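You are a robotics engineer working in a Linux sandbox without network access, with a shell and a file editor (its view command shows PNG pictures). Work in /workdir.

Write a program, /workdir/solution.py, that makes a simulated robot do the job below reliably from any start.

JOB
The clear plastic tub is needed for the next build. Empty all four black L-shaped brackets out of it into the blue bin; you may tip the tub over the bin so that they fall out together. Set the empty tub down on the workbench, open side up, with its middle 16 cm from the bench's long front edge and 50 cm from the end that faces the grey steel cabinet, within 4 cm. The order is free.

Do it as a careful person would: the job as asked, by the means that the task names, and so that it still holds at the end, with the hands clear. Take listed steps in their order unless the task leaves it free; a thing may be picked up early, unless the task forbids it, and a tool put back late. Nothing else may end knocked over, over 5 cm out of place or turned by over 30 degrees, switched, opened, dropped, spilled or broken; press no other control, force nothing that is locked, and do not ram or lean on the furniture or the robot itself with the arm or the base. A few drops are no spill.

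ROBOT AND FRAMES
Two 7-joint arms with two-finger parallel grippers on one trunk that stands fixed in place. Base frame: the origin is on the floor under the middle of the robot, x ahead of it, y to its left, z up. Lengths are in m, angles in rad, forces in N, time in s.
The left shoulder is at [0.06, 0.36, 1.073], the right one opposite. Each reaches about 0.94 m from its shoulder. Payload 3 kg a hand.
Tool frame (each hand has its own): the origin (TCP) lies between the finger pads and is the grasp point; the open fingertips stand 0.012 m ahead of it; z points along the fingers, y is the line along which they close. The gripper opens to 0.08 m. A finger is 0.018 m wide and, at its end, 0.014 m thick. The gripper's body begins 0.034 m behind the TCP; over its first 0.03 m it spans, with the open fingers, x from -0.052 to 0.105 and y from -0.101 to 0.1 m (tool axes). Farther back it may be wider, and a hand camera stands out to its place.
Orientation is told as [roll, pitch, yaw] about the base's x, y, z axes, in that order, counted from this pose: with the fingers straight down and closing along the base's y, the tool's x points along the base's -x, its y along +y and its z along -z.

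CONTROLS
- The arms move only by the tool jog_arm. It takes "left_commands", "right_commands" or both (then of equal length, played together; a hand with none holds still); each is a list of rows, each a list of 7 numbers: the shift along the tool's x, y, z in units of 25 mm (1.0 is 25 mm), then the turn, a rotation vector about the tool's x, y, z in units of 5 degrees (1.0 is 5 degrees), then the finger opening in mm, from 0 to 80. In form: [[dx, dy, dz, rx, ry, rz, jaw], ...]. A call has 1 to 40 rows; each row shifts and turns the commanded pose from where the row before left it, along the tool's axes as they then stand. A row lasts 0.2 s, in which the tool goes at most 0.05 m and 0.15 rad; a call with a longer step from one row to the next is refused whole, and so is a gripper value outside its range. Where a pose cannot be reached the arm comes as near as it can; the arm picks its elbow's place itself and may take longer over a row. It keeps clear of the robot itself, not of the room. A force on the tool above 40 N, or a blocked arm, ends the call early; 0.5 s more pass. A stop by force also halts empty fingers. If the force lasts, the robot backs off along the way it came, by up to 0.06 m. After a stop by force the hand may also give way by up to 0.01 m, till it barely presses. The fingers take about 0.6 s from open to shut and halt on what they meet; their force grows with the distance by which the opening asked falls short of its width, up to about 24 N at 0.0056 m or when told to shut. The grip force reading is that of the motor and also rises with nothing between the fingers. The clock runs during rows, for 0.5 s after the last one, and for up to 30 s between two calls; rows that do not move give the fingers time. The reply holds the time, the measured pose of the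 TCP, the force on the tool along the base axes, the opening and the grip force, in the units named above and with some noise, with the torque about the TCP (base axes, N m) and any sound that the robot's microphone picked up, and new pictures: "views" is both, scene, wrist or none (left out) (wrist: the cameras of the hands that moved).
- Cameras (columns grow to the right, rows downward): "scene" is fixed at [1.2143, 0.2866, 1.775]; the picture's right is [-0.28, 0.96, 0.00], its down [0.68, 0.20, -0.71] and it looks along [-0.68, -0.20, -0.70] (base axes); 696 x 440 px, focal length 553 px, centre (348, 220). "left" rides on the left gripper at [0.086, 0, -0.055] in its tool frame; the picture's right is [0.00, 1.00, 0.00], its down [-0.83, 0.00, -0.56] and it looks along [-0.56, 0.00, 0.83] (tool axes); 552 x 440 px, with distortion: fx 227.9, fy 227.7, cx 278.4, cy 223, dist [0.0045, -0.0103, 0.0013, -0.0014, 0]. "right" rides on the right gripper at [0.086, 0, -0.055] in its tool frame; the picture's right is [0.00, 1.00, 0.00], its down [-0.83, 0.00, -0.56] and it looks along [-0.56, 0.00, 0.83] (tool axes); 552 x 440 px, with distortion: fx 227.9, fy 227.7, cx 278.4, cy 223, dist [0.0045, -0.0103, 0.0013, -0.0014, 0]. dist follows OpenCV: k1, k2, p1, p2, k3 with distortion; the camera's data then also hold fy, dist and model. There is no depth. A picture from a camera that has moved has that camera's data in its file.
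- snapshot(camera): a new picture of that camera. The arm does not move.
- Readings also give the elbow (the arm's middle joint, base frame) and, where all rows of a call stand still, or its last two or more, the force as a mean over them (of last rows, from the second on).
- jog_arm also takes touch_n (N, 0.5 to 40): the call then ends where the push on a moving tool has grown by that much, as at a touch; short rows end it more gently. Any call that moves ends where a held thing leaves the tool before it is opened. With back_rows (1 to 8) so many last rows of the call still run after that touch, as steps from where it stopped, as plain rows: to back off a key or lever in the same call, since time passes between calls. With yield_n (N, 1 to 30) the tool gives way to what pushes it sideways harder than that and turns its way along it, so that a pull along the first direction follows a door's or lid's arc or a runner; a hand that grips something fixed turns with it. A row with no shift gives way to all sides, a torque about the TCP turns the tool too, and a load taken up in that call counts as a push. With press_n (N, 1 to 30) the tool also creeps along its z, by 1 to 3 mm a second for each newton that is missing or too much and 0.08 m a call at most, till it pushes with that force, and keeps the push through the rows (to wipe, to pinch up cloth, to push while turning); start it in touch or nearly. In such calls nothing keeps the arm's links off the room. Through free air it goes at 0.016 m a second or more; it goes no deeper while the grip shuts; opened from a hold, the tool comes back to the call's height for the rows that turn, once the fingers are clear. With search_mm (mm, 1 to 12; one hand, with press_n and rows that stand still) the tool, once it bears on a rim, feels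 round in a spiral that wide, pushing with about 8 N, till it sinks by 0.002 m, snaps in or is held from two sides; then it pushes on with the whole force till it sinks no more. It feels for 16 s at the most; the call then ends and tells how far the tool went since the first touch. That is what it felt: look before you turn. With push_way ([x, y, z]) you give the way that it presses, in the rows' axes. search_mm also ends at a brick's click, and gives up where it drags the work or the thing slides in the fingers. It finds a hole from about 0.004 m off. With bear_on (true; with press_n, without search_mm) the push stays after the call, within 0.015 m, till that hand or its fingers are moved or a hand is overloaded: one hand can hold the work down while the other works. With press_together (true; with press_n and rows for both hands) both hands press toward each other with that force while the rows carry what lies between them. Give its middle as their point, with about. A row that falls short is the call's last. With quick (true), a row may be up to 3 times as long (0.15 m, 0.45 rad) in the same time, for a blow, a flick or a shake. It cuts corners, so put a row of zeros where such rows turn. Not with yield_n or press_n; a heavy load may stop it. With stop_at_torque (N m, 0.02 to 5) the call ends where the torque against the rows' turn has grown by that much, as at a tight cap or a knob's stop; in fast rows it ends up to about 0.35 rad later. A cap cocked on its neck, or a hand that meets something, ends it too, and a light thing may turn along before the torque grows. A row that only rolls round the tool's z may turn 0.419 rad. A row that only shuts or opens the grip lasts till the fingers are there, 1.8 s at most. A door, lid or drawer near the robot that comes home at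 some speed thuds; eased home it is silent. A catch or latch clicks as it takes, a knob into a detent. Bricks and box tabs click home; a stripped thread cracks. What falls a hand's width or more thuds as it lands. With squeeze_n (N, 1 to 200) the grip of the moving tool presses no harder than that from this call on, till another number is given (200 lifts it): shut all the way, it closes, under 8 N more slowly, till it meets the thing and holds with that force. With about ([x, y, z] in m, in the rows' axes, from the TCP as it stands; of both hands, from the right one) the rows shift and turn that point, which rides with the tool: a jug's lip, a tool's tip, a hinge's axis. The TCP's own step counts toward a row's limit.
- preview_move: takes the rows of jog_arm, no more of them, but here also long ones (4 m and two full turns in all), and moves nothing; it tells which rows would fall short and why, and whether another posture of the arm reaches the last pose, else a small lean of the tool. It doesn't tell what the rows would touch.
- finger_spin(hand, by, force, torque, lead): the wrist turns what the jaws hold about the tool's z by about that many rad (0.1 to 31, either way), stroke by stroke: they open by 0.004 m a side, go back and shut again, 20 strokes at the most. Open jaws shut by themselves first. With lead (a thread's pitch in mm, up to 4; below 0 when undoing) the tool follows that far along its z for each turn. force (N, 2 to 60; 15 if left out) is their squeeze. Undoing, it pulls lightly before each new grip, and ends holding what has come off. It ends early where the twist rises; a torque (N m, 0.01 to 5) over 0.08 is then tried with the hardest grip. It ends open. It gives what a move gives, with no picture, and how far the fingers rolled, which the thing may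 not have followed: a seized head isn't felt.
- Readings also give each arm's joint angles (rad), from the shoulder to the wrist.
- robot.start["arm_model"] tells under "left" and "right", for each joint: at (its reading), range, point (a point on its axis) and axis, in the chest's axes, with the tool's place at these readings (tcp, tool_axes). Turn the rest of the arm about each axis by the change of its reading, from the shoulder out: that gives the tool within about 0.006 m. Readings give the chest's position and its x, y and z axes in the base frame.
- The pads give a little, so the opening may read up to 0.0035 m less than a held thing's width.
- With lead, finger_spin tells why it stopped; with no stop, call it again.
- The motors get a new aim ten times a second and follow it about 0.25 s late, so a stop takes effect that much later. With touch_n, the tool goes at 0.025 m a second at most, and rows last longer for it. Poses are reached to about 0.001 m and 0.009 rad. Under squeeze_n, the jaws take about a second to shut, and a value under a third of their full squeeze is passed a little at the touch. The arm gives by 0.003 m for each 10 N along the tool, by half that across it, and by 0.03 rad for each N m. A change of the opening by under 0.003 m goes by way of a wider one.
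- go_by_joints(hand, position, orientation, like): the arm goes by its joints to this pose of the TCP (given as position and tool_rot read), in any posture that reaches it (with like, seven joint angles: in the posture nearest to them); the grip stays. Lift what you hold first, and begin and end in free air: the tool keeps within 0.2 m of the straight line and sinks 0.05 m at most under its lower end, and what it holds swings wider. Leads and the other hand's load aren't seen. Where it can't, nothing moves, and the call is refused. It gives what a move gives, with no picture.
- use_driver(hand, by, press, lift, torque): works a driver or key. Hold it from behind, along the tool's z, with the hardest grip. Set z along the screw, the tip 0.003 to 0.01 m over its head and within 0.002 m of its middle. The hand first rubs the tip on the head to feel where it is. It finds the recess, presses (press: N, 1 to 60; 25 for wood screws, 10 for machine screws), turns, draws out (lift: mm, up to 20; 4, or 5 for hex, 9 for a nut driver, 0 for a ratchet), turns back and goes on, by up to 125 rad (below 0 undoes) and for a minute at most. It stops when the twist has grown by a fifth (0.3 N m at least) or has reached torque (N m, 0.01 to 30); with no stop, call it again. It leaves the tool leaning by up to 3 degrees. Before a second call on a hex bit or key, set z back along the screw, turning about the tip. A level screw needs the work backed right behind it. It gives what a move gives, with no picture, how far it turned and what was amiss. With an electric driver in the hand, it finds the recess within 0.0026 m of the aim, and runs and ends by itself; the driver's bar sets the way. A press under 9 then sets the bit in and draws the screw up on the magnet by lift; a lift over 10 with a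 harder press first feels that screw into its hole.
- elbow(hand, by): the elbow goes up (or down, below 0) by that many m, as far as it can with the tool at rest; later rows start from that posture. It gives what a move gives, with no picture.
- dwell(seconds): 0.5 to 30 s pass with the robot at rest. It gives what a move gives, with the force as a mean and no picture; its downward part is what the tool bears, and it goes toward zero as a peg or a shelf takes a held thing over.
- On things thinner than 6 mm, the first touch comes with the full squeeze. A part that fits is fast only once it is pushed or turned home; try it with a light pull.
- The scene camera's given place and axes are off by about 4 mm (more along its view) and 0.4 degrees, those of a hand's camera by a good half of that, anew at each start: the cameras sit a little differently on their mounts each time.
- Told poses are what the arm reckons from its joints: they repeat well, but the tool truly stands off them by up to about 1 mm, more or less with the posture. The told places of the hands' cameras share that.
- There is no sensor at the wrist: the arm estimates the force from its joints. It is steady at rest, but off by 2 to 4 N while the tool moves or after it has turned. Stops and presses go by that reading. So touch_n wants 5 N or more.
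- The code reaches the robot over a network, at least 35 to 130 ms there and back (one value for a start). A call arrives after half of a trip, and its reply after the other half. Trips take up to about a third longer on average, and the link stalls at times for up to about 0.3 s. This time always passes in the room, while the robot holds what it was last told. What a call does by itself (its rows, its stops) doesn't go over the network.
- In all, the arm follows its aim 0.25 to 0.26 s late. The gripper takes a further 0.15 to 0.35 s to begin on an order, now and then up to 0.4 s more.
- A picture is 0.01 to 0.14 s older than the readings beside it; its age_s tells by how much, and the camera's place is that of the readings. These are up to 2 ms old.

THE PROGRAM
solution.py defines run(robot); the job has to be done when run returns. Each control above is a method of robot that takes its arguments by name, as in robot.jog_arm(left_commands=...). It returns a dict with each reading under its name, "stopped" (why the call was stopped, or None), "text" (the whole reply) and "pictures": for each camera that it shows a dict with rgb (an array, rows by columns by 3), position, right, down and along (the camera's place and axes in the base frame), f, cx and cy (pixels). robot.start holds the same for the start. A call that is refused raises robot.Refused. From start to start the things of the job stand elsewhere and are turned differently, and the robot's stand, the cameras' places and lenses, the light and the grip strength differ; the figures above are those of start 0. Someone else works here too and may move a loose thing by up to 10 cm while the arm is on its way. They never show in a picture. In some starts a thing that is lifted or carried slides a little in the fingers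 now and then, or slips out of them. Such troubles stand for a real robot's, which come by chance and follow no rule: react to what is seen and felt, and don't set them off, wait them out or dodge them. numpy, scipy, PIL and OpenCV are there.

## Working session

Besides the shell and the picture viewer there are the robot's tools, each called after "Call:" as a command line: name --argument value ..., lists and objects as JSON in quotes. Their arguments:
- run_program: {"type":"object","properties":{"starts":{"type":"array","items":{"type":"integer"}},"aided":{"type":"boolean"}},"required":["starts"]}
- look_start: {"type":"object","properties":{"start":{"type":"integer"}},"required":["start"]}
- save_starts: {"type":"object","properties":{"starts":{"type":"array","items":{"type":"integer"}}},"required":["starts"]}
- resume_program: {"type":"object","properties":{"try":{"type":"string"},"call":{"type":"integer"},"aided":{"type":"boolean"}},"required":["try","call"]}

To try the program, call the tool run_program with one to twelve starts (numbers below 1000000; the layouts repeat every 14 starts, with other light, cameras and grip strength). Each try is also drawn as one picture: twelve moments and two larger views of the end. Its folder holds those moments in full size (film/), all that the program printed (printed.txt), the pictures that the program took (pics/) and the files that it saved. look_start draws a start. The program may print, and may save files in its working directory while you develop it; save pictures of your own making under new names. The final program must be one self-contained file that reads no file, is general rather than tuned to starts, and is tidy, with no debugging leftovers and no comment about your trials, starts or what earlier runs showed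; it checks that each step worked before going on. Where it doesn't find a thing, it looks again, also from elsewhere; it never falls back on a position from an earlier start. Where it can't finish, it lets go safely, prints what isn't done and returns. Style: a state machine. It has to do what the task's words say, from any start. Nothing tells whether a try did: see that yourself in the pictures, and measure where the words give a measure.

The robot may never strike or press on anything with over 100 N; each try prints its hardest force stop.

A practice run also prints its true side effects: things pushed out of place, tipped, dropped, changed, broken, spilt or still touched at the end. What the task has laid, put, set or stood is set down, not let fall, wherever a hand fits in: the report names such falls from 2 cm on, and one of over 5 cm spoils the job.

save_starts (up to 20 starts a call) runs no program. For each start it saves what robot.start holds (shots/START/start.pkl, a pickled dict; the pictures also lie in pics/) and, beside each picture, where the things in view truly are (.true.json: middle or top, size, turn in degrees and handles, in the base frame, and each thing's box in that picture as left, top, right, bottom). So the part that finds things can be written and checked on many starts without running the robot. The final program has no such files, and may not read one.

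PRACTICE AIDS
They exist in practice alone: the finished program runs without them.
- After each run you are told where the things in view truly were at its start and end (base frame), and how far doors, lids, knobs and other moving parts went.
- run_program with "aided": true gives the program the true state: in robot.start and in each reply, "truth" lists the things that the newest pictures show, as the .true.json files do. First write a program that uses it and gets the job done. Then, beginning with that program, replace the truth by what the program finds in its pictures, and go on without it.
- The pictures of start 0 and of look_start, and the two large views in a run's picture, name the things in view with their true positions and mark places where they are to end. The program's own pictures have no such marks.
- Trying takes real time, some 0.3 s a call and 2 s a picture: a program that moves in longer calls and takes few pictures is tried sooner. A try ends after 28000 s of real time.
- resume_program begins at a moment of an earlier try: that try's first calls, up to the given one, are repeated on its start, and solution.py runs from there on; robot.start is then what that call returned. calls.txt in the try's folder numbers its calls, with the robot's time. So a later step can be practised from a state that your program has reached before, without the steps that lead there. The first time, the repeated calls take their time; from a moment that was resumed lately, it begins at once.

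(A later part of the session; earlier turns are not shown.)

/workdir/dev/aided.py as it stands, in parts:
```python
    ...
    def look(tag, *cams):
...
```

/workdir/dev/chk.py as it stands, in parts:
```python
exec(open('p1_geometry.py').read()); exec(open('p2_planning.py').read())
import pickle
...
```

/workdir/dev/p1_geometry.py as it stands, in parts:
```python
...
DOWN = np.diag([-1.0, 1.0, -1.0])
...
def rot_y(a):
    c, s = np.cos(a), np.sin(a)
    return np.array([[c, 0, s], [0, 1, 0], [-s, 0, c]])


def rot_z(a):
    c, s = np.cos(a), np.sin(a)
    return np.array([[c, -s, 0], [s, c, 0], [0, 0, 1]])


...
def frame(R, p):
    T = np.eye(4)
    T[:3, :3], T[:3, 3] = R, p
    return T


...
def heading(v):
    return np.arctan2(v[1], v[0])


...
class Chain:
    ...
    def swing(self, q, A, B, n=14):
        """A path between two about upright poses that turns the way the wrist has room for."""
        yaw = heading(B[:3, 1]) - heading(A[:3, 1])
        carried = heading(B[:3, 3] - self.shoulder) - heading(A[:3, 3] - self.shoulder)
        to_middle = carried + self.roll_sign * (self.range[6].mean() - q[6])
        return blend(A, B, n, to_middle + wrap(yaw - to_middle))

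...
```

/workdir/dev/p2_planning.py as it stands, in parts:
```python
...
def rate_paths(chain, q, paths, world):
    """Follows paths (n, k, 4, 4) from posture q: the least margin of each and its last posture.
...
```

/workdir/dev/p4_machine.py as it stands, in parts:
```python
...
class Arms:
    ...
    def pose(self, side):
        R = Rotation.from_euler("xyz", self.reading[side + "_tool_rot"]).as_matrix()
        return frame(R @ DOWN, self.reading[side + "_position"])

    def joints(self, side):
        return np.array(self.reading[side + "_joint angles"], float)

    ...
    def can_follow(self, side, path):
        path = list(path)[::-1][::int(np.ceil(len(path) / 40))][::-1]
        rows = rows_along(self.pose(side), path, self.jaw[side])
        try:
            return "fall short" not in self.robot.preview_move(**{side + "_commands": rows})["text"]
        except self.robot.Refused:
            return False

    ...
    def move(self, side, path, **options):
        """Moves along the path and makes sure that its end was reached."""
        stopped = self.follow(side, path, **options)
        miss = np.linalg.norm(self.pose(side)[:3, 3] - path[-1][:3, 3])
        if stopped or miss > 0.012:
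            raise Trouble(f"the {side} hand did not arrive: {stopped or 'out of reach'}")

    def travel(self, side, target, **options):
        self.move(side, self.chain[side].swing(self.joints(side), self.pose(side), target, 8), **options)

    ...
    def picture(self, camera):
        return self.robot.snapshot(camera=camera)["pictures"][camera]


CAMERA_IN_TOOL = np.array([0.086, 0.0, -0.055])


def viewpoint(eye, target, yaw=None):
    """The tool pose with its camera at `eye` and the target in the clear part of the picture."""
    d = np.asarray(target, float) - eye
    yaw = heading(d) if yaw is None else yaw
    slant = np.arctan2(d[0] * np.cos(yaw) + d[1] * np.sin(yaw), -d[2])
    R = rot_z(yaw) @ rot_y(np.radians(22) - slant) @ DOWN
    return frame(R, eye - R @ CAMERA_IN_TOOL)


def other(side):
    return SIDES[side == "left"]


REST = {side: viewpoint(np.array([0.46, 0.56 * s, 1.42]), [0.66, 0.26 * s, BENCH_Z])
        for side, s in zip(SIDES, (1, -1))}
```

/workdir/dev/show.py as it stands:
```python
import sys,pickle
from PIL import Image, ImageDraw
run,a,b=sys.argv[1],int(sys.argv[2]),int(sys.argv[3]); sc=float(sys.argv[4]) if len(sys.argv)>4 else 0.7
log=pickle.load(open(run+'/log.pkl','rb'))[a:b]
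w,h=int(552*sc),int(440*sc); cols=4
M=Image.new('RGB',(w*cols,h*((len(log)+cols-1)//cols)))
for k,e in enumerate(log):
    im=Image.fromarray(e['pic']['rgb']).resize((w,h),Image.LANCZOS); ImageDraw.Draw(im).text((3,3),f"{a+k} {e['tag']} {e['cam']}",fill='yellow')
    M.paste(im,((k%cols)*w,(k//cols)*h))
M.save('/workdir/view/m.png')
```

Call:
run_program --starts '[9,1,2,4,5,6,7,8]' --aided true

```text
start 9: the program crashed; ended at 124 s after 78 calls; force stops 0; side effects: none; picture: runs/007_start9/film.png
truly, at the start (base frame, m): short camera bracket middle [0.825, 0.246, 0.917], turned 86.0 degrees; parts bin middle [0.824, -0.029, 0.962], turned -7.0 degrees; long camera bracket middle [0.831, 0.326, 0.917], turned 86.0 degrees; tiny camera bracket middle [0.779, 0.33, 0.917], turned 86.0 degrees; medium camera bracket middle [0.773, 0.25, 0.917], turned 86.0 degrees; clear parts tub middle [0.803, 0.288, 0.926], turned 86.0 degrees; workbench front strip top [0.74, 0.07, 0.9], turned -90.0 degrees
truly, at the end (base frame, m): short camera bracket middle [0.866, 0.012, 0.913], turned -68.0 degrees; parts bin middle [0.824, -0.029, 0.962], turned -7.0 degrees; long camera bracket middle [0.837, -0.042, 0.917], turned 152.0 degrees; tiny camera bracket middle [0.862, 0.052, 0.913], turned 107.0 degrees; medium camera bracket middle [0.78, -0.085, 0.917], turned -22.0 degrees; clear parts tub middle [0.76, -0.27, 0.926], turned 0.0 degrees; workbench front strip top [0.74, 0.07, 0.9], turned -90.0 degrees; short red lead middle [0.97, -0.103, 0.916], turned -90.0 degrees; clamped circuit board middle [0.97, -0.14, 0.909], turned -90.0 degrees; carbon motor plate middle [0.97, 0.05, 0.921], turned -97.0 degrees; assembly jig middle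 [0.97, 0.05, 0.91], turned -97.0 degrees; shrink sleeve middle [0.93, -0.333, 0.904], slid to -0.0 (shut -0.012, open 0.076); spliced lead middle [0.935, -0.365, 0.904], turned -81.0 degrees
truly, parts that move: near jig screw turns from 0 (shut) to 612 (open) degrees: 0 at the start, 0 to 0 on the way, 0 at the end; shrink sleeve slides from -12 (shut) to 76 (open) mm: -0 at the start, -0 to -0 on the way, -0 at the end
Traceback (most recent call last):
  File "solution.py", line 555, in run
    arms.travel(side, viewpoint(np.array([*(w.bin[:2, 3] + 0.16 * (arms.chain[side].shoulder[:2] - w.bin[:2, 3])), 1.28]), w.bin[:3, 3])); look('bin', side)
    ~~~~~~~~~~~^^^^^^^^^^^^^^^^^^^^^^^^^^^^^^^^^^^^^^^^^^^^^^^^^^^^^^^^^^^^^^^^^^^^^^^^^^^^^^^^^^^^^^^^^^^^^^^^^^^^^^^^^^^^^^^^^^^^^^^^^^
  File "solution.py", line 427, in travel
    self.move(side, self.chain[side].swing(self.joints(side), self.pose(side), target, 8), **options)
    ~~~~~~~~~^^^^^^^^^^^^^^^^^^^^^^^^^^^^^^^^^^^^^^^^^^^^^^^^^^^^^^^^^^^^^^^^^^^^^^^^^^^^^^^^^^^^^^^^
  File "solution.py", line 424, in move
    raise Trouble(f"the {side} hand did not arrive: {stopped or 'out of reach'}")
<run_path>.Trouble: the right hand did not arrive: out of reach

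start 1: the program crashed; ended at 89 s after 53 calls; force stops 0; side effects: none; picture: runs/007_start1/film.png
truly, at the start (base frame, m): short camera bracket middle [0.733, 0.275, 0.917], turned 19.0 degrees; parts bin middle [0.829, -0.018, 0.962], turned 2.0 degrees; long camera bracket middle [0.809, 0.301, 0.917], turned 19.0 degrees; tiny camera bracket middle [0.792, 0.35, 0.917], turned 19.0 degrees; medium camera bracket middle [0.717, 0.325, 0.917], turned 19.0 degrees; clear parts tub middle [0.763, 0.312, 0.926], turned 19.0 degrees; workbench front strip top [0.74, 0.07, 0.9], turned -90.0 degrees
truly, at the end (base frame, m): short camera bracket middle [0.812, -0.11, 0.919], turned 126.0 degrees; parts bin middle [0.829, -0.018, 0.962], turned 2.0 degrees; long camera bracket middle [0.794, -0.053, 0.936], turned 93.0 degrees; tiny camera bracket middle [0.822, -0.002, 0.916], turned -54.0 degrees; medium camera bracket middle [0.809, -0.078, 0.917], turned -177.0 degrees; clear parts tub middle [0.76, -0.27, 0.926], turned 0.0 degrees; workbench front strip top [0.74, 0.07, 0.9], turned -90.0 degrees; clamped circuit board middle [0.97, -0.14, 0.909], turned -90.0 degrees; carbon motor plate middle [0.97, 0.05, 0.921], turned -97.0 degrees; assembly jig middle [0.97, 0.05, 0.91], turned -97.0 degrees; shrink sleeve middle [0.93, -0.334, 0.904], slid to -0.0 (shut -0.012, open 0.076); spliced lead middle [0.935, -0.365, 0.904], turned -81.0 degrees
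truly, parts that move: shrink sleeve slides from -12 (shut) to 76 (open) mm: -0 at the start, -0 to -0 on the way, -0 at the end
Traceback (most recent call last):
  File "solution.py", line 555, in run
    arms.travel(side, viewpoint(np.array([*(w.bin[:2, 3] + 0.16 * (arms.chain[side].shoulder[:2] - w.bin[:2, 3])), 1.28]), w.bin[:3, 3])); look('bin', side)
    ~~~~~~~~~~~^^^^^^^^^^^^^^^^^^^^^^^^^^^^^^^^^^^^^^^^^^^^^^^^^^^^^^^^^^^^^^^^^^^^^^^^^^^^^^^^^^^^^^^^^^^^^^^^^^^^^^^^^^^^^^^^^^^^^^^^^^
  File "solution.py", line 427, in travel
    self.move(side, self.chain[side].swing(self.joints(side), self.pose(side), target, 8), **options)
    ~~~~~~~~~^^^^^^^^^^^^^^^^^^^^^^^^^^^^^^^^^^^^^^^^^^^^^^^^^^^^^^^^^^^^^^^^^^^^^^^^^^^^^^^^^^^^^^^^
  File "solution.py", line 424, in move
    raise Trouble(f"the {side} hand did not arrive: {stopped or 'out of reach'}")
<run_path>.Trouble: the right hand did not arrive: out of reach

start 2: the program crashed; ended at 54 s after 35 calls; force stops 0; side effects: none; picture: runs/007_start2/film.png
truly, at the start (base frame, m): short camera bracket middle [0.669, 0.294, 0.917], turned -82.0 degrees; parts bin middle [0.686, -0.05, 0.962], turned -96.0 degrees; long camera bracket middle [0.681, 0.215, 0.917], turned -81.0 degrees; tiny camera bracket middle [0.733, 0.222, 0.917], turned -82.0 degrees; medium camera bracket middle [0.721, 0.302, 0.917], turned -81.0 degrees; clear parts tub middle [0.7, 0.258, 0.926], turned -81.0 degrees; workbench front strip top [0.64, 0.07, 0.9], turned -90.0 degrees
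truly, at the end (base frame, m): short camera bracket middle [0.599, -0.075, 0.917], turned -7.0 degrees; parts bin middle [0.686, -0.05, 0.962], turned -96.0 degrees; long camera bracket middle [0.64, -0.088, 0.934], turned 69.0 degrees; tiny camera bracket middle [0.673, -0.085, 0.922], turned 125.0 degrees; medium camera bracket middle [0.644, -0.034, 0.917], turned 32.0 degrees; clear parts tub middle [0.66, -0.27, 0.926], turned -30.0 degrees; workbench front strip top [0.64, 0.07, 0.9], turned -90.0 degrees; clamped circuit board middle [0.87, -0.14, 0.909], turned -90.0 degrees; carbon motor plate middle [0.87, 0.05, 0.921], turned -97.0 degrees; assembly jig middle [0.87, 0.05, 0.91], turned -97.0 degrees; shrink sleeve middle [0.83, -0.333, 0.904], slid to -0.0 (shut -0.012, open 0.076)
truly, parts that move: near jig screw turns from 0 (shut) to 612 (open) degrees: 0 at the start, 0 to 0 on the way, 0 at the end; outer jig screw turns from 0 (shut) to 612 (open) degrees: 0 at the start, 0 to 0 on the way, 0 at the end; shrink sleeve slides from -12 (shut) to 76 (open) mm: -0 at the start, -0 to -0 on the way, -0 at the end
Traceback (most recent call last):
  File "solution.py", line 555, in run
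    arms.travel(side, viewpoint(np.array([*(w.bin[:2, 3] + 0.16 * (arms.chain[side].shoulder[:2] - w.bin[:2, 3])), 1.28]), w.bin[:3, 3])); look('bin', side)
    ~~~~~~~~~~~^^^^^^^^^^^^^^^^^^^^^^^^^^^^^^^^^^^^^^^^^^^^^^^^^^^^^^^^^^^^^^^^^^^^^^^^^^^^^^^^^^^^^^^^^^^^^^^^^^^^^^^^^^^^^^^^^^^^^^^^^^
  File "solution.py", line 427, in travel
    self.move(side, self.chain[side].swing(self.joints(side), self.pose(side), target, 8), **options)
    ~~~~~~~~~^^^^^^^^^^^^^^^^^^^^^^^^^^^^^^^^^^^^^^^^^^^^^^^^^^^^^^^^^^^^^^^^^^^^^^^^^^^^^^^^^^^^^^^^
  File "solution.py", line 424, in move
    raise Trouble(f"the {side} hand did not arrive: {stopped or 'out of reach'}")
<run_path>.Trouble: the left hand did not arrive: out of reach

start 4: the program crashed; ended at 89 s after 53 calls; force stops 0; side effects: none; picture: runs/007_start4/film.png
truly, at the start (base frame, m): short camera bracket middle [0.681, 0.244, 0.917], turned 99.0 degrees; parts bin middle [0.728, 0.074, 0.962], turned 90.0 degrees; long camera bracket middle [0.669, 0.323, 0.917], turned 99.0 degrees; tiny camera bracket middle [0.617, 0.315, 0.917], turned 99.0 degrees; medium camera bracket middle [0.629, 0.236, 0.917], turned 99.0 degrees; clear parts tub middle [0.65, 0.28, 0.926], turned 99.0 degrees; workbench front strip top [0.69, 0.07, 0.9], turned -90.0 degrees
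truly, at the end (base frame, m): short camera bracket middle [0.765, 0.114, 0.917], turned 115.0 degrees; parts bin middle [0.728, 0.075, 0.962], turned 90.0 degrees; long camera bracket middle [0.802, 0.034, 0.919], turned -81.0 degrees; tiny camera bracket middle [0.68, 0.109, 0.913], turned -65.0 degrees; medium camera bracket middle [0.766, 0.023, 0.929], turned -114.0 degrees; clear parts tub middle [0.71, -0.27, 0.926], turned 180.0 degrees; workbench front strip top [0.69, 0.07, 0.9], turned -90.0 degrees; carbon motor plate middle [0.92, 0.05, 0.921], turned -97.0 degrees; assembly jig middle [0.92, 0.05, 0.91], turned -97.0 degrees; short red lead middle [0.92, -0.103, 0.916], turned -90.0 degrees; clamped circuit board middle [0.92, -0.14, 0.909], turned -90.0 degrees; brushless motor middle [0.92, 0.24, 0.923], turned -90.0 degrees
truly, parts that move: shrink sleeve slides from -12 (shut) to 76 (open) mm: -0 at the start, -0 to -0 on the way, -0 at the end
Traceback (most recent call last):
  File "solution.py", line 555, in run
    arms.travel(side, viewpoint(np.array([*(w.bin[:2, 3] + 0.16 * (arms.chain[side].shoulder[:2] - w.bin[:2, 3])), 1.28]), w.bin[:3, 3])); look('bin', side)
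    ~~~~~~~~~~~^^^^^^^^^^^^^^^^^^^^^^^^^^^^^^^^^^^^^^^^^^^^^^^^^^^^^^^^^^^^^^^^^^^^^^^^^^^^^^^^^^^^^^^^^^^^^^^^^^^^^^^^^^^^^^^^^^^^^^^^^^
  File "solution.py", line 427, in travel
    self.move(side, self.chain[side].swing(self.joints(side), self.pose(side), target, 8), **options)
    ~~~~~~~~~^^^^^^^^^^^^^^^^^^^^^^^^^^^^^^^^^^^^^^^^^^^^^^^^^^^^^^^^^^^^^^^^^^^^^^^^^^^^^^^^^^^^^^^^
  File "solution.py", line 424, in move
    raise Trouble(f"the {side} hand did not arrive: {stopped or 'out of reach'}")
<run_path>.Trouble: the right hand did not arrive: out of reach

start 5: the program crashed; ended at 84 s after 53 calls; force stops 0; side effects: none; picture: runs/007_start5/film.png
truly, at the start (base frame, m): short camera bracket middle [0.609, 0.196, 0.917], turned 0.0 degrees; parts bin middle [0.708, 0.013, 0.962], turned -104.0 degrees; long camera bracket middle [0.689, 0.196, 0.917], turned 0.0 degrees; tiny camera bracket middle [0.689, 0.248, 0.917], turned 0.0 degrees; medium camera bracket middle [0.609, 0.248, 0.917], turned 0.0 degrees; clear parts tub middle [0.649, 0.221, 0.926], turned 0.0 degrees; workbench front strip top [0.69, 0.07, 0.9], turned -90.0 degrees
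truly, at the end (base frame, m): short camera bracket middle [0.636, 0.003, 0.919], turned 50.0 degrees; parts bin middle [0.708, 0.014, 0.962], turned -104.0 degrees; long camera bracket middle [0.756, -0.035, 0.917], turned -87.0 degrees; tiny camera bracket middle [0.779, 0.009, 0.917], turned 83.0 degrees; medium camera bracket middle [0.676, 0.041, 0.919], turned -9.0 degrees; clear parts tub middle [0.71, -0.269, 0.926], turned 0.0 degrees; workbench front strip top [0.69, 0.07, 0.9], turned -90.0 degrees; carbon motor plate middle [0.92, 0.05, 0.921], turned -97.0 degrees; short red lead middle [0.92, -0.103, 0.916], turned -90.0 degrees; assembly jig middle [0.92, 0.05, 0.91], turned -97.0 degrees; clamped circuit board middle [0.92, -0.14, 0.909], turned -90.0 degrees
truly, parts that move: shrink sleeve slides from -12 (shut) to 76 (open) mm: -0 at the start, -0 to -0 on the way, -0 at the end
Traceback (most recent call last):
  File "solution.py", line 555, in run
    arms.travel(side, viewpoint(np.array([*(w.bin[:2, 3] + 0.16 * (arms.chain[side].shoulder[:2] - w.bin[:2, 3])), 1.28]), w.bin[:3, 3])); look('bin', side)
    ~~~~~~~~~~~^^^^^^^^^^^^^^^^^^^^^^^^^^^^^^^^^^^^^^^^^^^^^^^^^^^^^^^^^^^^^^^^^^^^^^^^^^^^^^^^^^^^^^^^^^^^^^^^^^^^^^^^^^^^^^^^^^^^^^^^^^
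  File "solution.py", line 427, in travel
    self.move(side, self.chain[side].swing(self.joints(side), self.pose(side), target, 8), **options)
    ~~~~~~~~~^^^^^^^^^^^^^^^^^^^^^^^^^^^^^^^^^^^^^^^^^^^^^^^^^^^^^^^^^^^^^^^^^^^^^^^^^^^^^^^^^^^^^^^^
  File "solution.py", line 424, in move
    raise Trouble(f"the {side} hand did not arrive: {stopped or 'out of reach'}")
<run_path>.Trouble: the right hand did not arrive: out of reach

start 6: the program ran to its end; ended at 58 s after 40 calls; force stops 0; side effects: none; picture: runs/007_start6/film.png
truly, at the start (base frame, m): short camera bracket middle [0.696, 0.298, 0.917], turned 2.0 degrees; parts bin middle [0.684, 0.015, 0.962], turned 63.0 degrees; long camera bracket middle [0.776, 0.3, 0.917], turned 2.0 degrees; tiny camera bracket middle [0.774, 0.352, 0.917], turned 2.0 degrees; medium camera bracket middle [0.694, 0.35, 0.917], turned 2.0 degrees; clear parts tub middle [0.735, 0.324, 0.926], turned 2.0 degrees; workbench front strip top [0.69, 0.12, 0.9], turned -90.0 degrees
truly, at the end (base frame, m): short camera bracket middle [0.639, 0.047, 0.919], turned 85.0 degrees; parts bin middle [0.684, 0.015, 0.962], turned 63.0 degrees; long camera bracket middle [0.703, 0.007, 0.917], turned 61.0 degrees; medium camera bracket middle [0.603, 0.014, 0.929], turned -169.0 degrees; clear parts tub middle [0.71, -0.22, 0.926], turned -15.0 degrees; workbench front strip top [0.69, 0.12, 0.9], turned -90.0 degrees
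truly, parts that move: near jig screw turns from 0 (shut) to 612 (open) degrees: 0 at the start, 0 to 0 on the way, 0 at the end; shrink sleeve slides from -12 (shut) to 76 (open) mm: -0 at the start, -0 to -0 on the way, -0 at the end

start 7: the program crashed; ended at 86 s after 53 calls; force stops 0; side effects: none; picture: runs/007_start7/film.png
truly, at the start (base frame, m): short camera bracket middle [0.666, 0.307, 0.917], turned -54.0 degrees; parts bin middle [0.75, 0.01, 0.962], turned -100.0 degrees; long camera bracket middle [0.714, 0.243, 0.917], turned -54.0 degrees; tiny camera bracket middle [0.755, 0.274, 0.917], turned -54.0 degrees; medium camera bracket middle [0.708, 0.338, 0.917], turned -54.0 degrees; clear parts tub middle [0.71, 0.29, 0.926], turned -54.0 degrees; workbench front strip top [0.74, 0.12, 0.9], turned -90.0 degrees
truly, at the end (base frame, m): short camera bracket middle [0.71, 0.003, 0.919], turned -173.0 degrees; parts bin middle [0.75, 0.01, 0.962], turned -100.0 degrees; long camera bracket middle [0.841, 0.011, 0.919], turned -117.0 degrees; tiny camera bracket middle [0.751, 0.047, 0.919], turned 159.0 degrees; medium camera bracket middle [0.677, 0.012, 0.919], turned -145.0 degrees; clear parts tub middle [0.76, -0.22, 0.926], turned 0.0 degrees; workbench front strip top [0.74, 0.12, 0.9], turned -90.0 degrees; short red lead middle [0.97, -0.053, 0.916], turned -90.0 degrees; clamped circuit board middle [0.97, -0.09, 0.909], turned -90.0 degrees; carbon motor plate middle [0.97, 0.1, 0.921], turned -97.0 degrees; assembly jig middle [0.97, 0.1, 0.91], turned -97.0 degrees; near jig screw middle [0.974, 0.136, 0.924], turned to 0.0 degrees (shut 0.0, open 612.0); shrink sleeve middle [0.93, -0.284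, 0.904], slid to -0.0 (shut -0.012, open 0.076)
truly, parts that move: near jig screw turns from 0 (shut) to 612 (open) degrees: 0 at the start, 0 to 0 on the way, 0 at the end; shrink sleeve slides from -12 (shut) to 76 (open) mm: -0 at the start, -0 to -0 on the way, -0 at the end
Traceback (most recent call last):
  File "solution.py", line 555, in run
    arms.travel(side, viewpoint(np.array([*(w.bin[:2, 3] + 0.16 * (arms.chain[side].shoulder[:2] - w.bin[:2, 3])), 1.28]), w.bin[:3, 3])); look('bin', side)
    ~~~~~~~~~~~^^^^^^^^^^^^^^^^^^^^^^^^^^^^^^^^^^^^^^^^^^^^^^^^^^^^^^^^^^^^^^^^^^^^^^^^^^^^^^^^^^^^^^^^^^^^^^^^^^^^^^^^^^^^^^^^^^^^^^^^^^
  File "solution.py", line 427, in travel
    self.move(side, self.chain[side].swing(self.joints(side), self.pose(side), target, 8), **options)
    ~~~~~~~~~^^^^^^^^^^^^^^^^^^^^^^^^^^^^^^^^^^^^^^^^^^^^^^^^^^^^^^^^^^^^^^^^^^^^^^^^^^^^^^^^^^^^^^^^
  File "solution.py", line 424, in move
    raise Trouble(f"the {side} hand did not arrive: {stopped or 'out of reach'}")
<run_path>.Trouble: the right hand did not arrive: out of reach

start 8: the program ran to its end; ended at 94 s after 58 calls; force stops 0; side effects: none; picture: runs/007_start8/film.png
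truly, at the start (base frame, m): short camera bracket middle [0.719, 0.304, 0.917], turned -148.0 degrees; parts bin middle [0.696, -0.007, 0.962], turned 119.0 degrees; long camera bracket middle [0.651, 0.262, 0.917], turned -148.0 degrees; tiny camera bracket middle [0.678, 0.218, 0.917], turned -148.0 degrees; medium camera bracket middle [0.746, 0.26, 0.917], turned -148.0 degrees; clear parts tub middle [0.698, 0.262, 0.926], turned -148.0 degrees; workbench front strip top [0.69, 0.07, 0.9], turned -90.0 degrees
truly, at the end (base frame, m): parts bin middle [0.696, -0.007, 0.962], turned 119.0 degrees; long camera bracket middle [0.773, -0.005, 0.917], turned -33.0 degrees; tiny camera bracket middle [0.654, -0.078, 0.913], turned 144.0 degrees; medium camera bracket middle [0.792, 0.013, 0.92], turned -51.0 degrees; clear parts tub middle [0.71, -0.27, 0.926], turned -75.0 degrees; workbench front strip top [0.69, 0.07, 0.9], turned -90.0 degrees
truly, parts that move: near jig screw turns from 0 (shut) to 612 (open) degrees: 0 at the start, 0 to 0 on the way, 0 at the end; hot air switch turns from 0 (shut) to 24 (open) degrees: -0 at the start, -0 to -0 on the way, -0 at the end; shrink sleeve slides from -12 (shut) to 76 (open) mm: -0 at the start, -0 to -0 on the way, -0 at the end
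```

```bash
cd /workdir; for d in runs/007_*; do echo == $d; grep -E '!!|RESULT|place|pour' $d/notes.txt | cut -c1-260; awk '/held/{s=$0; sub(/.*mm\) \[/,"",s); sub(/\].*/,"",s); n=split(s,a," "); m=0; for(i=1;i<=n;i++){v=a[i]<0?-a[i]:a[i]; if(v+0>m)m=v+0}; if(m>4)print}' $d/notes.txt; done
```

```text
== runs/007_start1
pour 0 of 33 score 2.25 lowest -0.032
place left 0 of 112 score 5.31 [0.715 0.192] goal [ 0.76 -0.27] cpu 0.2
place right 0 of 10 score 3.99 [ 0.76 -0.27] goal [ 0.76 -0.27] cpu 0.0
== runs/007_start2
pour 0 of 30 score 2.3 lowest -0.036
place left 0 of 2 score 2.57 [ 0.66 -0.27] goal [ 0.66 -0.27] cpu 0.0
== runs/007_start4
pour 0 of 67 score 2.47 lowest -0.04
place left 0 of 142 score 5.97 [ 0.665 -0.18 ] goal [ 0.71 -0.27] cpu 0.3
place right 0 of 16 score 3.98 [ 0.71 -0.27] goal [ 0.71 -0.27] cpu 0.1
== runs/007_start5
pour 0 of 61 score 2.46 lowest -0.04
place left 0 of 101 score 5.86 [ 0.665 -0.196] goal [ 0.71 -0.27] cpu 0.3
place right 0 of 13 score 3.98 [ 0.71 -0.27] goal [ 0.71 -0.27] cpu 0.0
== runs/007_start6
pour 0 of 67 score 2.46 lowest -0.04
place left 0 of 1 score 2.15 [ 0.71 -0.22] goal [ 0.71 -0.22] cpu 0.0
RESULT miss 0.0 [[-0.055, 0.008, 0.019], [0.021, 0.001, 0.017], [-0.043, 0.047, 0.016], [-0.072, -0.038, 0.029]]
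== runs/007_start7
pour 0 of 56 score 2.46 lowest -0.04
place left 0 of 38 score 5.2 [0.685 0.19 ] goal [ 0.76 -0.22] cpu 0.2
place right 0 of 12 score 3.94 [ 0.76 -0.22] goal [ 0.76 -0.22] cpu 0.0
== runs/007_start8
pour 0 of 61 score 2.42 lowest -0.04
place left 0 of 133 score 5.92 [0.695 0.218] goal [ 0.71 -0.27] cpu 0.3
place right 0 of 10 score 3.73 [ 0.71 -0.27] goal [ 0.71 -0.27] cpu 0.0
RESULT miss 0.0 [[0.036, 0.004, 0.017], [0.068, -0.036, 0.017], [-0.071, -0.042, 0.013], [0.094, -0.029, 0.02]]
== runs/007_start9
pour 0 of 20 score 1.88 lowest -0.03
place left 0 of 141 score 5.51 [0.715 0.181] goal [ 0.76 -0.27] cpu 0.2
  !! TUB MOVED down [0.713 0.182] [0.78, 0.19, 0.926] 15.0
place left 0 of 125 score 5.53 [0.715 0.181] goal [ 0.76 -0.27] cpu 0.3
place right 0 of 6 score 3.96 [ 0.76 -0.27] goal [ 0.76 -0.27] cpu 0.0
```

```bash
cd /workdir/dev
python3 - <<'EOF'
s=open('p2_planning.py').read()
s+='''

CAMERA_IN_TOOL = np.array([0.086, 0.0, -0.055])


def viewpoint(eye, target, yaw=None):
    """The tool pose with its camera at `eye` and the target in the clear part of the picture."""
    d = np.asarray(target, float) - eye
    yaw = heading(d) if yaw is None else yaw
    slant = np.arctan2(d[0] * np.cos(yaw) + d[1] * np.sin(yaw), -d[2])
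    R = rot_z(yaw) @ rot_y(np.radians(22) - slant) @ DOWN
    return frame(R, eye - R @ CAMERA_IN_TOOL)


def plan_looks(chain, q, start, world, spot, height=0.33):
    """Paths to poses from which the hand's camera looks steeply down on a spot, the best first."""
    inward = np.append(chain.shoulder[:2] - spot[:2], 0)
    inward /= np.linalg.norm(inward)
    options = []
    for back in (0.0, 0.04, 0.08, 0.13, 0.19):
        for yaw in np.radians(np.arange(0, 360, 30)):
            eye = spot + back * inward + [-0.04 * np.cos(yaw), -0.04 * np.sin(yaw), height]
            options.append((back, chain.swing(q, start, viewpoint(eye, spot, yaw), 10)))
    margins, ends = rate_paths(chain, q, np.array([path for _, path in options]), world)
    plans = [(m - 12 * back - 0.25 * abs(end[6] - q[6]), path)
             for m, end, (back, path) in zip(margins, ends, options) if m > 0]
    return sorted(plans, key=lambda plan: -plan[0])
'''
open('p2_planning.py','w').write(s)
s=open('p4_machine.py').read()
a=s.index('CAMERA_IN_TOOL'); b=s.index('def other(')
s=s[:a]+s[b:]
open('p4_machine.py','w').write(s)
s=open('aided.py').read()
a=s.index("        arms.travel(side, viewpoint(np.array([*(w.bin"); b=s.index("look('bin', side)")
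s=s[:a]+"        pl = plan_looks(arms.chain[side], arms.joints(side), arms.pose(side), w, w.bin[:3, 3]); arms.move(side, next(x[1] for x in pl if arms.can_follow(side, x[1]))); "+s[b:]
open('aided.py','w').write(s)
EOF
cat p1_geometry.py p2_planning.py p4_machine.py aided.py > ../solution.py
cat > summ.sh <<'EOF'
for d in "$@"; do echo "== $d $(grep RESULT $d/notes.txt | cut -c1-130)"; grep -E '!!' $d/notes.txt | cut -c1-330; awk '/held/{s=$0; sub(/.*mm\) \[/,"",s); sub(/\].*/,"",s); n=split(s,a," "); m=0; for(i=1;i<=n;i++){v=a[i]+0; if(v<0)v=-v; if(v>m)m=v}; if(m>4)print}' $d/notes.txt; done
EOF
```

```text
(no output)
```

Call:
run_program --starts '[10,11,12,13,14,15,16,17,18,19,20,21]' --aided true

```text
start 10: the program ran to its end; ended at 93 s after 59 calls; force stops 0; side effects: none; picture: runs/008_start10/film.png
truly, at the start (base frame, m): short camera bracket middle [0.624, 0.292, 0.917], turned 38.0 degrees; parts bin middle [0.649, 0.014, 0.962], turned -78.0 degrees; long camera bracket middle [0.687, 0.341, 0.917], turned 38.0 degrees; tiny camera bracket middle [0.655, 0.382, 0.917], turned 38.0 degrees; medium camera bracket middle [0.592, 0.333, 0.917], turned 38.0 degrees; clear parts tub middle [0.64, 0.336, 0.926], turned 38.0 degrees; workbench front strip top [0.69, 0.07, 0.9], turned -90.0 degrees
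truly, at the end (base frame, m): short camera bracket middle [0.611, -0.012, 0.917], turned -92.0 degrees; parts bin middle [0.649, 0.014, 0.962], turned -78.0 degrees; long camera bracket middle [0.703, 0.079, 0.919], turned 161.0 degrees; medium camera bracket middle [0.555, 0.023, 0.919], turned -81.0 degrees; clear parts tub middle [0.711, -0.27, 0.926], turned 105.0 degrees; workbench front strip top [0.69, 0.07, 0.9], turned -90.0 degrees
truly, parts that move: shrink sleeve slides from -12 (shut) to 76 (open) mm: -0 at the start, -0 to -0 on the way, -0 at the end; hot air switch turns from 0 (shut) to 24 (open) degrees: -0 at the start, -0 to -0 on the way, -0 at the end; throttle dial turns from 0 (shut) to 270 (open) degrees: 0 at the start, 0 to 0 on the way, 0 at the end; outer jig screw turns from 0 (shut) to 612 (open) degrees: 0 at the start, 0 to 0 on the way, 0 at the end; near jig screw turns from 0 (shut) to 612 (open) degrees: 0 at the start, 0 to 0 on the way, 0 at the end

start 11: the program ran to its end; ended at 92 s after 59 calls; force stops 0; side effects: none; picture: runs/008_start11/film.png
truly, at the start (base frame, m): short camera bracket middle [0.619, 0.169, 0.917], turned 15.0 degrees; parts bin middle [0.658, -0.03, 0.962], turned 111.0 degrees; long camera bracket middle [0.696, 0.189, 0.917], turned 15.0 degrees; tiny camera bracket middle [0.683, 0.239, 0.917], turned 15.0 degrees; medium camera bracket middle [0.605, 0.219, 0.917], turned 15.0 degrees; clear parts tub middle [0.651, 0.203, 0.926], turned 15.0 degrees; workbench front strip top [0.64, 0.07, 0.9], turned -90.0 degrees
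truly, at the end (base frame, m): short camera bracket middle [0.582, -0.055, 0.919], turned 4.0 degrees; parts bin middle [0.658, -0.029, 0.962], turned 111.0 degrees; long camera bracket middle [0.685, -0.026, 0.917], turned -104.0 degrees; tiny camera bracket middle [0.681, 0.022, 0.917], turned 90.0 degrees; medium camera bracket middle [0.707, 0.027, 0.919], turned -89.0 degrees; clear parts tub middle [0.66, -0.269, 0.926], turned 0.0 degrees; workbench front strip top [0.64, 0.07, 0.9], turned -90.0 degrees
truly, parts that move: near jig screw turns from 0 (shut) to 612 (open) degrees: 0 at the start, 0 to 0 on the way, 0 at the end; shrink sleeve slides from -12 (shut) to 76 (open) mm: -0 at the start, -0 to -0 on the way, -0 at the end; outer jig screw turns from 0 (shut) to 612 (open) degrees: 0 at the start, 0 to 0 on the way, 0 at the end

start 12: the program ran to its end; ended at 93 s after 59 calls; force stops 0; side effects: none; picture: runs/008_start12/film.png
truly, at the start (base frame, m): short camera bracket middle [0.723, 0.231, 0.917], turned 36.0 degrees; parts bin middle [0.791, -0.03, 0.962], turned -93.0 degrees; long camera bracket middle [0.787, 0.279, 0.917], turned 36.0 degrees; tiny camera bracket middle [0.756, 0.32, 0.917], turned 36.0 degrees; medium camera bracket middle [0.692, 0.273, 0.917], turned 36.0 degrees; clear parts tub middle [0.74, 0.275, 0.926], turned 36.0 degrees; workbench front strip top [0.74, 0.07, 0.9], turned -90.0 degrees
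truly, at the end (base frame, m): short camera bracket middle [0.827, -0.023, 0.919], turned 48.0 degrees; parts bin middle [0.791, -0.03, 0.962], turned -93.0 degrees; long camera bracket middle [0.869, 0.008, 0.917], turned 171.0 degrees; tiny camera bracket middle [0.776, 0.012, 0.913], turned 46.0 degrees; medium camera bracket middle [0.732, -0.037, 0.917], turned -114.0 degrees; clear parts tub middle [0.759, -0.27, 0.926], turned 0.0 degrees; workbench front strip top [0.74, 0.07, 0.9], turned -90.0 degrees
truly, parts that move: shrink sleeve slides from -12 (shut) to 76 (open) mm: -0 at the start, -0 to -0 on the way, -0 at the end; outer jig screw turns from 0 (shut) to 612 (open) degrees: 0 at the start, 0 to 0 on the way, 0 at the end

start 13: the program ran to its end; ended at 92 s after 59 calls; force stops 0; side effects: none; picture: runs/008_start13/film.png
truly, at the start (base frame, m): short camera bracket middle [0.664, 0.328, 0.917], turned -163.0 degrees; parts bin middle [0.718, 0.005, 0.962], turned 167.0 degrees; long camera bracket middle [0.587, 0.304, 0.917], turned -163.0 degrees; tiny camera bracket middle [0.603, 0.255, 0.917], turned -163.0 degrees; medium camera bracket middle [0.679, 0.278, 0.917], turned -163.0 degrees; clear parts tub middle [0.633, 0.292, 0.926], turned -163.0 degrees
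truly, at the end (base frame, m): short camera bracket middle [0.749, -0.045, 0.917], turned 3.0 degrees; parts bin middle [0.718, 0.005, 0.962], turned 167.0 degrees; long camera bracket middle [0.692, 0.019, 0.917], turned 32.0 degrees; tiny camera bracket middle [0.658, -0.072, 0.916], turned -7.0 degrees; medium camera bracket middle [0.693, -0.075, 0.917], turned -94.0 degrees; clear parts tub middle [0.709, -0.27, 0.926], turned 180.0 degrees; workbench front strip top [0.69, 0.07, 0.9], turned -90.0 degrees
truly, parts that move: shrink sleeve slides from -12 (shut) to 76 (open) mm: -0 at the start, -0 to -0 on the way, -0 at the end; outer jig screw turns from 0 (shut) to 612 (open) degrees: 0 at the start, 0 to 0 on the way, 0 at the end; near jig screw turns from 0 (shut) to 612 (open) degrees: 0 at the start, 0 to 0 on the way, 0 at the end

start 14: the program ran to its end; ended at 93 s after 59 calls; force stops 0; side effects: none; picture: runs/008_start14/film.png
truly, at the start (base frame, m): short camera bracket middle [0.692, 0.337, 0.917], turned -140.0 degrees; parts bin middle [0.713, 0.057, 0.962], turned 78.0 degrees; long camera bracket middle [0.631, 0.285, 0.917], turned -140.0 degrees; tiny camera bracket middle [0.665, 0.246, 0.917], turned -140.0 degrees; medium camera bracket middle [0.726, 0.297, 0.917], turned -140.0 degrees; clear parts tub middle [0.678, 0.292, 0.926], turned -140.0 degrees; workbench front strip top [0.69, 0.07, 0.9], turned -90.0 degrees
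truly, at the end (base frame, m): short camera bracket middle [0.739, 0.044, 0.917], turned -173.0 degrees; parts bin middle [0.713, 0.057, 0.962], turned 78.0 degrees; long camera bracket middle [0.693, 0.093, 0.919], turned -121.0 degrees; tiny camera bracket middle [0.715, 0.016, 0.916], turned 92.0 degrees; medium camera bracket middle [0.653, 0.041, 0.917], turned -100.0 degrees; clear parts tub middle [0.71, -0.27, 0.926], turned -105.0 degrees; workbench front strip top [0.69, 0.07, 0.9], turned -90.0 degrees
truly, parts that move: shrink sleeve slides from -12 (shut) to 76 (open) mm: -0 at the start, -0 to -0 on the way, -0 at the end; outer jig screw turns from 0 (shut) to 612 (open) degrees: 0 at the start, 0 to 0 on the way, 0 at the end

start 15: the program ran to its end; ended at 92 s after 59 calls; force stops 0; side effects: none; picture: runs/008_start15/film.png
truly, at the start (base frame, m): short camera bracket middle [0.733, 0.275, 0.917], turned 19.0 degrees; parts bin middle [0.829, -0.018, 0.962], turned 2.0 degrees; long camera bracket middle [0.809, 0.301, 0.917], turned 19.0 degrees; tiny camera bracket middle [0.792, 0.35, 0.917], turned 19.0 degrees; medium camera bracket middle [0.716, 0.325, 0.917], turned 19.0 degrees; clear parts tub middle [0.763, 0.312, 0.926], turned 19.0 degrees; workbench front strip top [0.74, 0.07, 0.9], turned -90.0 degrees
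truly, at the end (base frame, m): short camera bracket middle [0.814, 0.005, 0.917], turned -18.0 degrees; parts bin middle [0.829, -0.018, 0.962], turned 2.0 degrees; long camera bracket middle [0.858, -0.053, 0.917], turned -91.0 degrees; tiny camera bracket middle [0.836, -0.105, 0.916], turned -35.0 degrees; medium camera bracket middle [0.789, -0.082, 0.917], turned 57.0 degrees; clear parts tub middle [0.76, -0.27, 0.926], turned 0.0 degrees; workbench front strip top [0.74, 0.07, 0.9], turned -90.0 degrees
truly, parts that move: shrink sleeve slides from -12 (shut) to 76 (open) mm: -0 at the start, -0 to -0 on the way, -0 at the end; outer jig screw turns from 0 (shut) to 612 (open) degrees: 0 at the start, 0 to 0 on the way, 0 at the end; near jig screw turns from 0 (shut) to 612 (open) degrees: 0 at the start, 0 to 0 on the way, 0 at the end

start 16: the program ran to its end; ended at 58 s after 41 calls; force stops 0; side effects: none; picture: runs/008_start16/film.png
truly, at the start (base frame, m): short camera bracket middle [0.669, 0.294, 0.917], turned -82.0 degrees; parts bin middle [0.686, -0.05, 0.962], turned -96.0 degrees; long camera bracket middle [0.681, 0.215, 0.917], turned -82.0 degrees; tiny camera bracket middle [0.733, 0.222, 0.917], turned -82.0 degrees; medium camera bracket middle [0.721, 0.301, 0.917], turned -82.0 degrees; clear parts tub middle [0.7, 0.258, 0.926], turned -82.0 degrees; workbench front strip top [0.64, 0.07, 0.9], turned -90.0 degrees
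truly, at the end (base frame, m): short camera bracket middle [0.615, -0.068, 0.917], turned 14.0 degrees; parts bin middle [0.686, -0.05, 0.962], turned -96.0 degrees; long camera bracket middle [0.654, -0.083, 0.917], turned -97.0 degrees; tiny camera bracket middle [0.707, -0.075, 0.916], turned 52.0 degrees; medium camera bracket middle [0.758, -0.047, 0.917], turned -34.0 degrees; clear parts tub middle [0.66, -0.271, 0.926], turned -30.0 degrees; workbench front strip top [0.64, 0.07, 0.9], turned -90.0 degrees
truly, parts that move: outer jig screw turns from 0 (shut) to 612 (open) degrees: 0 at the start, 0 to 0 on the way, 0 at the end; near jig screw turns from 0 (shut) to 612 (open) degrees: 0 at the start, 0 to 0 on the way, 0 at the end; shrink sleeve slides from -12 (shut) to 76 (open) mm: -0 at the start, -0 to -0 on the way, -0 at the end

start 17: the program ran to its end; ended at 93 s after 59 calls; force stops 0; side effects: none; picture: runs/008_start17/film.png
truly, at the start (base frame, m): short camera bracket middle [0.608, 0.321, 0.917], turned -91.0 degrees; parts bin middle [0.634, -0.026, 0.962], turned 14.0 degrees; long camera bracket middle [0.608, 0.241, 0.917], turned -90.0 degrees; tiny camera bracket middle [0.66, 0.241, 0.917], turned -91.0 degrees; medium camera bracket middle [0.66, 0.321, 0.917], turned -90.0 degrees; clear parts tub middle [0.633, 0.281, 0.926], turned -90.0 degrees; workbench front strip top [0.64, 0.02, 0.9], turned -90.0 degrees
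truly, at the end (base frame, m): short camera bracket middle [0.639, 0.06, 0.919], turned 139.0 degrees; parts bin middle [0.634, -0.026, 0.962], turned 14.0 degrees; long camera bracket middle [0.633, -0.077, 0.919], turned -95.0 degrees; tiny camera bracket middle [0.668, -0.07, 0.917], turned 52.0 degrees; medium camera bracket middle [0.641, 0.001, 0.917], turned 146.0 degrees; clear parts tub middle [0.66, -0.319, 0.926], turned -105.0 degrees; workbench front strip top [0.64, 0.02, 0.9], turned -90.0 degrees
truly, parts that move: shrink sleeve slides from -12 (shut) to 76 (open) mm: -0 at the start, -0 to -0 on the way, -0 at the end; outer jig screw turns from 0 (shut) to 612 (open) degrees: 0 at the start, 0 to 0 on the way, 0 at the end; near jig screw turns from 0 (shut) to 612 (open) degrees: 0 at the start, 0 to 0 on the way, 0 at the end

start 18: the program ran to its end; ended at 93 s after 59 calls; force stops 0; side effects: none; picture: runs/008_start18/film.png
truly, at the start (base frame, m): short camera bracket middle [0.681, 0.244, 0.917], turned 99.0 degrees; parts bin middle [0.728, 0.074, 0.962], turned 90.0 degrees; long camera bracket middle [0.669, 0.323, 0.917], turned 99.0 degrees; tiny camera bracket middle [0.617, 0.315, 0.917], turned 99.0 degrees; medium camera bracket middle [0.629, 0.236, 0.917], turned 99.0 degrees; clear parts tub middle [0.65, 0.28, 0.926], turned 99.0 degrees; workbench front strip top [0.69, 0.07, 0.9], turned -90.0 degrees
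truly, at the end (base frame, m): short camera bracket middle [0.812, 0.116, 0.917], turned -154.0 degrees; parts bin middle [0.728, 0.074, 0.962], turned 90.0 degrees; long camera bracket middle [0.817, 0.061, 0.919], turned -92.0 degrees; tiny camera bracket middle [0.647, 0.102, 0.916], turned -75.0 degrees; medium camera bracket middle [0.729, 0.036, 0.919], turned -77.0 degrees; clear parts tub middle [0.709, -0.27, 0.926], turned 180.0 degrees; workbench front strip top [0.69, 0.07, 0.9], turned -90.0 degrees
truly, parts that move: shrink sleeve slides from -12 (shut) to 76 (open) mm: -0 at the start, -0 to -0 on the way, -0 at the end; outer jig screw turns from 0 (shut) to 612 (open) degrees: 0 at the start, 0 to 0 on the way, 0 at the end; near jig screw turns from 0 (shut) to 612 (open) degrees: 0 at the start, 0 to 0 on the way, 0 at the end

start 19: the program ran to its end; ended at 97 s after 68 calls; force stops 0; side effects: none; picture: runs/008_start19/film.png
truly, at the start (base frame, m): short camera bracket middle [0.609, 0.196, 0.917], turned 0.0 degrees; parts bin middle [0.708, 0.013, 0.962], turned -104.0 degrees; long camera bracket middle [0.689, 0.196, 0.917], turned 0.0 degrees; tiny camera bracket middle [0.689, 0.248, 0.917], turned 0.0 degrees; medium camera bracket middle [0.609, 0.248, 0.917], turned 0.0 degrees; clear parts tub middle [0.649, 0.221, 0.926], turned 0.0 degrees; workbench front strip top [0.69, 0.07, 0.9], turned -90.0 degrees
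truly, at the end (base frame, m): short camera bracket middle [0.653, 0.057, 0.917], turned 39.0 degrees; parts bin middle [0.708, 0.013, 0.962], turned -104.0 degrees; long camera bracket middle [0.72, 0.007, 0.912], turned -23.0 degrees; medium camera bracket middle [0.651, 0.023, 0.919], turned 172.0 degrees; clear parts tub middle [0.71, -0.271, 0.926], turned 0.0 degrees; workbench front strip top [0.69, 0.07, 0.9], turned -90.0 degrees
truly, parts that move: shrink sleeve slides from -12 (shut) to 76 (open) mm: -0 at the start, -0 to -0 on the way, -0 at the end; outer jig screw turns from 0 (shut) to 612 (open) degrees: 0 at the start, 0 to 0 on the way, 0 at the end; near jig screw turns from 0 (shut) to 612 (open) degrees: 0 at the start, 0 to 0 on the way, 0 at the end

start 20: the program ran to its end; ended at 89 s after 59 calls; force stops 0; side effects: none; picture: runs/008_start20/film.png
truly, at the start (base frame, m): short camera bracket middle [0.696, 0.297, 0.917], turned 2.0 degrees; parts bin middle [0.684, 0.015, 0.962], turned 63.0 degrees; long camera bracket middle [0.776, 0.3, 0.917], turned 2.0 degrees; tiny camera bracket middle [0.774, 0.352, 0.917], turned 2.0 degrees; medium camera bracket middle [0.694, 0.349, 0.917], turned 2.0 degrees; clear parts tub middle [0.735, 0.324, 0.926], turned 2.0 degrees; workbench front strip top [0.69, 0.12, 0.9], turned -90.0 degrees
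truly, at the end (base frame, m): short camera bracket middle [0.629, 0.068, 0.919], turned 50.0 degrees; parts bin middle [0.684, 0.015, 0.962], turned 63.0 degrees; long camera bracket middle [0.747, -0.025, 0.917], turned -144.0 degrees; medium camera bracket middle [0.591, 0.018, 0.917], turned 152.0 degrees; clear parts tub middle [0.709, -0.219, 0.926], turned 0.0 degrees; workbench front strip top [0.69, 0.12, 0.9], turned -90.0 degrees
truly, parts that move: near jig screw turns from 0 (shut) to 612 (open) degrees: 0 at the start, 0 to 0 on the way, 0 at the end; shrink sleeve slides from -12 (shut) to 76 (open) mm: -0 at the start, -0 to -0 on the way, -0 at the end; outer jig screw turns from 0 (shut) to 612 (open) degrees: 0 at the start, 0 to 0 on the way, 0 at the end

start 21: the program ran to its end; ended at 96 s after 59 calls; force stops 0; side effects: none; picture: runs/008_start21/film.png
truly, at the start (base frame, m): short camera bracket middle [0.666, 0.307, 0.917], turned -54.0 degrees; parts bin middle [0.75, 0.01, 0.962], turned -100.0 degrees; long camera bracket middle [0.714, 0.243, 0.917], turned -54.0 degrees; tiny camera bracket middle [0.755, 0.274, 0.917], turned -54.0 degrees; medium camera bracket middle [0.708, 0.338, 0.917], turned -54.0 degrees; clear parts tub middle [0.71, 0.29, 0.926], turned -54.0 degrees; workbench front strip top [0.74, 0.12, 0.9], turned -90.0 degrees
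truly, at the end (base frame, m): short camera bracket middle [0.766, -0.039, 0.913], turned -1.0 degrees; parts bin middle [0.75, 0.01, 0.962], turned -100.0 degrees; tiny camera bracket middle [0.772, 0.018, 0.917], turned 179.0 degrees; medium camera bracket middle [0.702, 0.018, 0.917], turned -168.0 degrees; clear parts tub middle [0.759, -0.22, 0.926], turned 0.0 degrees; workbench front strip top [0.74, 0.12, 0.9], turned -90.0 degrees
truly, parts that move: near jig screw turns from 0 (shut) to 612 (open) degrees: 0 at the start, 0 to 0 on the way, 0 at the end; shrink sleeve slides from -12 (shut) to 76 (open) mm: -0 at the start, -0 to -0 on the way, -0 at the end
```

```bash
cd /workdir; bash dev/summ.sh runs/008_*
```

```text
== runs/008_start10 RESULT miss 0.001 [[0.043, 0.018, 0.017], [-0.066, -0.052, 0.019], [-0.064, -0.021, 0.019], [0.09, -0.028, 0.019]]
== runs/008_start11 RESULT miss 0.001 [[-0.08, 0.003, 0.019], [0.026, -0.007, 0.017], [0.04, 0.039, 0.017], [0.066, 0.035, 0.019]]
== runs/008_start12 RESULT miss 0.001 [[-0.036, -0.009, 0.019], [-0.076, -0.042, 0.017], [0.017, -0.041, 0.013], [0.059, 0.01, 0.017]]
== runs/008_start13 RESULT miss 0.001 [[-0.042, -0.041, 0.017], [0.008, 0.028, 0.017], [-0.089, 0.041, 0.016], [-0.084, 0.006, 0.017]]
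== runs/008_start14 RESULT miss 0.0 [[0.028, -0.007, 0.017], [-0.027, 0.031, 0.019], [0.01, -0.04, 0.016], [-0.055, -0.028, 0.017]]
== runs/008_start15 RESULT miss 0.0 [[-0.024, -0.014, 0.017], [0.036, 0.028, 0.017], [0.087, 0.004, 0.016], [0.063, -0.042, 0.017]]
== runs/008_start16 RESULT miss 0.001 [[0.069, 0.025, 0.017], [0.028, 0.036, 0.017], [-0.023, 0.023, 0.016], [-0.071, -0.011, 0.017]]
== runs/008_start17 RESULT miss 0.001 [[-0.082, 0.026, 0.019], [0.049, -0.013, 0.019], [0.051, 0.022, 0.017], [-0.025, 0.013, 0.017]]
== runs/008_start18 RESULT miss 0.001 [[0.084, 0.042, 0.017], [0.089, -0.013, 0.019], [-0.081, 0.028, 0.016], [0.001, -0.038, 0.019]]
== runs/008_start19 RESULT miss 0.001 [[0.064, -0.029, 0.017], [-0.013, 0.003, 0.012], [-0.057, -0.029, 0.017], [0.058, 0.004, 0.019]]
  !! TUB MOVED down [ 0.665 -0.198] [0.652, -0.276, 0.926] -18.0
  !! TUB MOVED hover [ 0.652 -0.276] [0.643, -0.282, 0.926] -25.0
  held over t 81.0 off(tool,mm) [-1.  1.  8.] fresh True tilt 1 exp 0 w 0.0029
  held low t 82.9 off(tool,mm) [-1.  1.  8.] fresh True tilt 2 exp 0 w 0.0027
== runs/008_start20 RESULT miss 0.001 [[-0.073, 0.022, 0.019], [0.074, -0.007, 0.017], [0.069, 0.042, 0.017], [-0.084, -0.04, 0.017]]
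== runs/008_start21 RESULT miss 0.001 [[-0.024, 0.045, 0.013], [-0.081, 0.026, 0.017], [-0.02, -0.012, 0.017], [0.049, 0.0, 0.017]]
```

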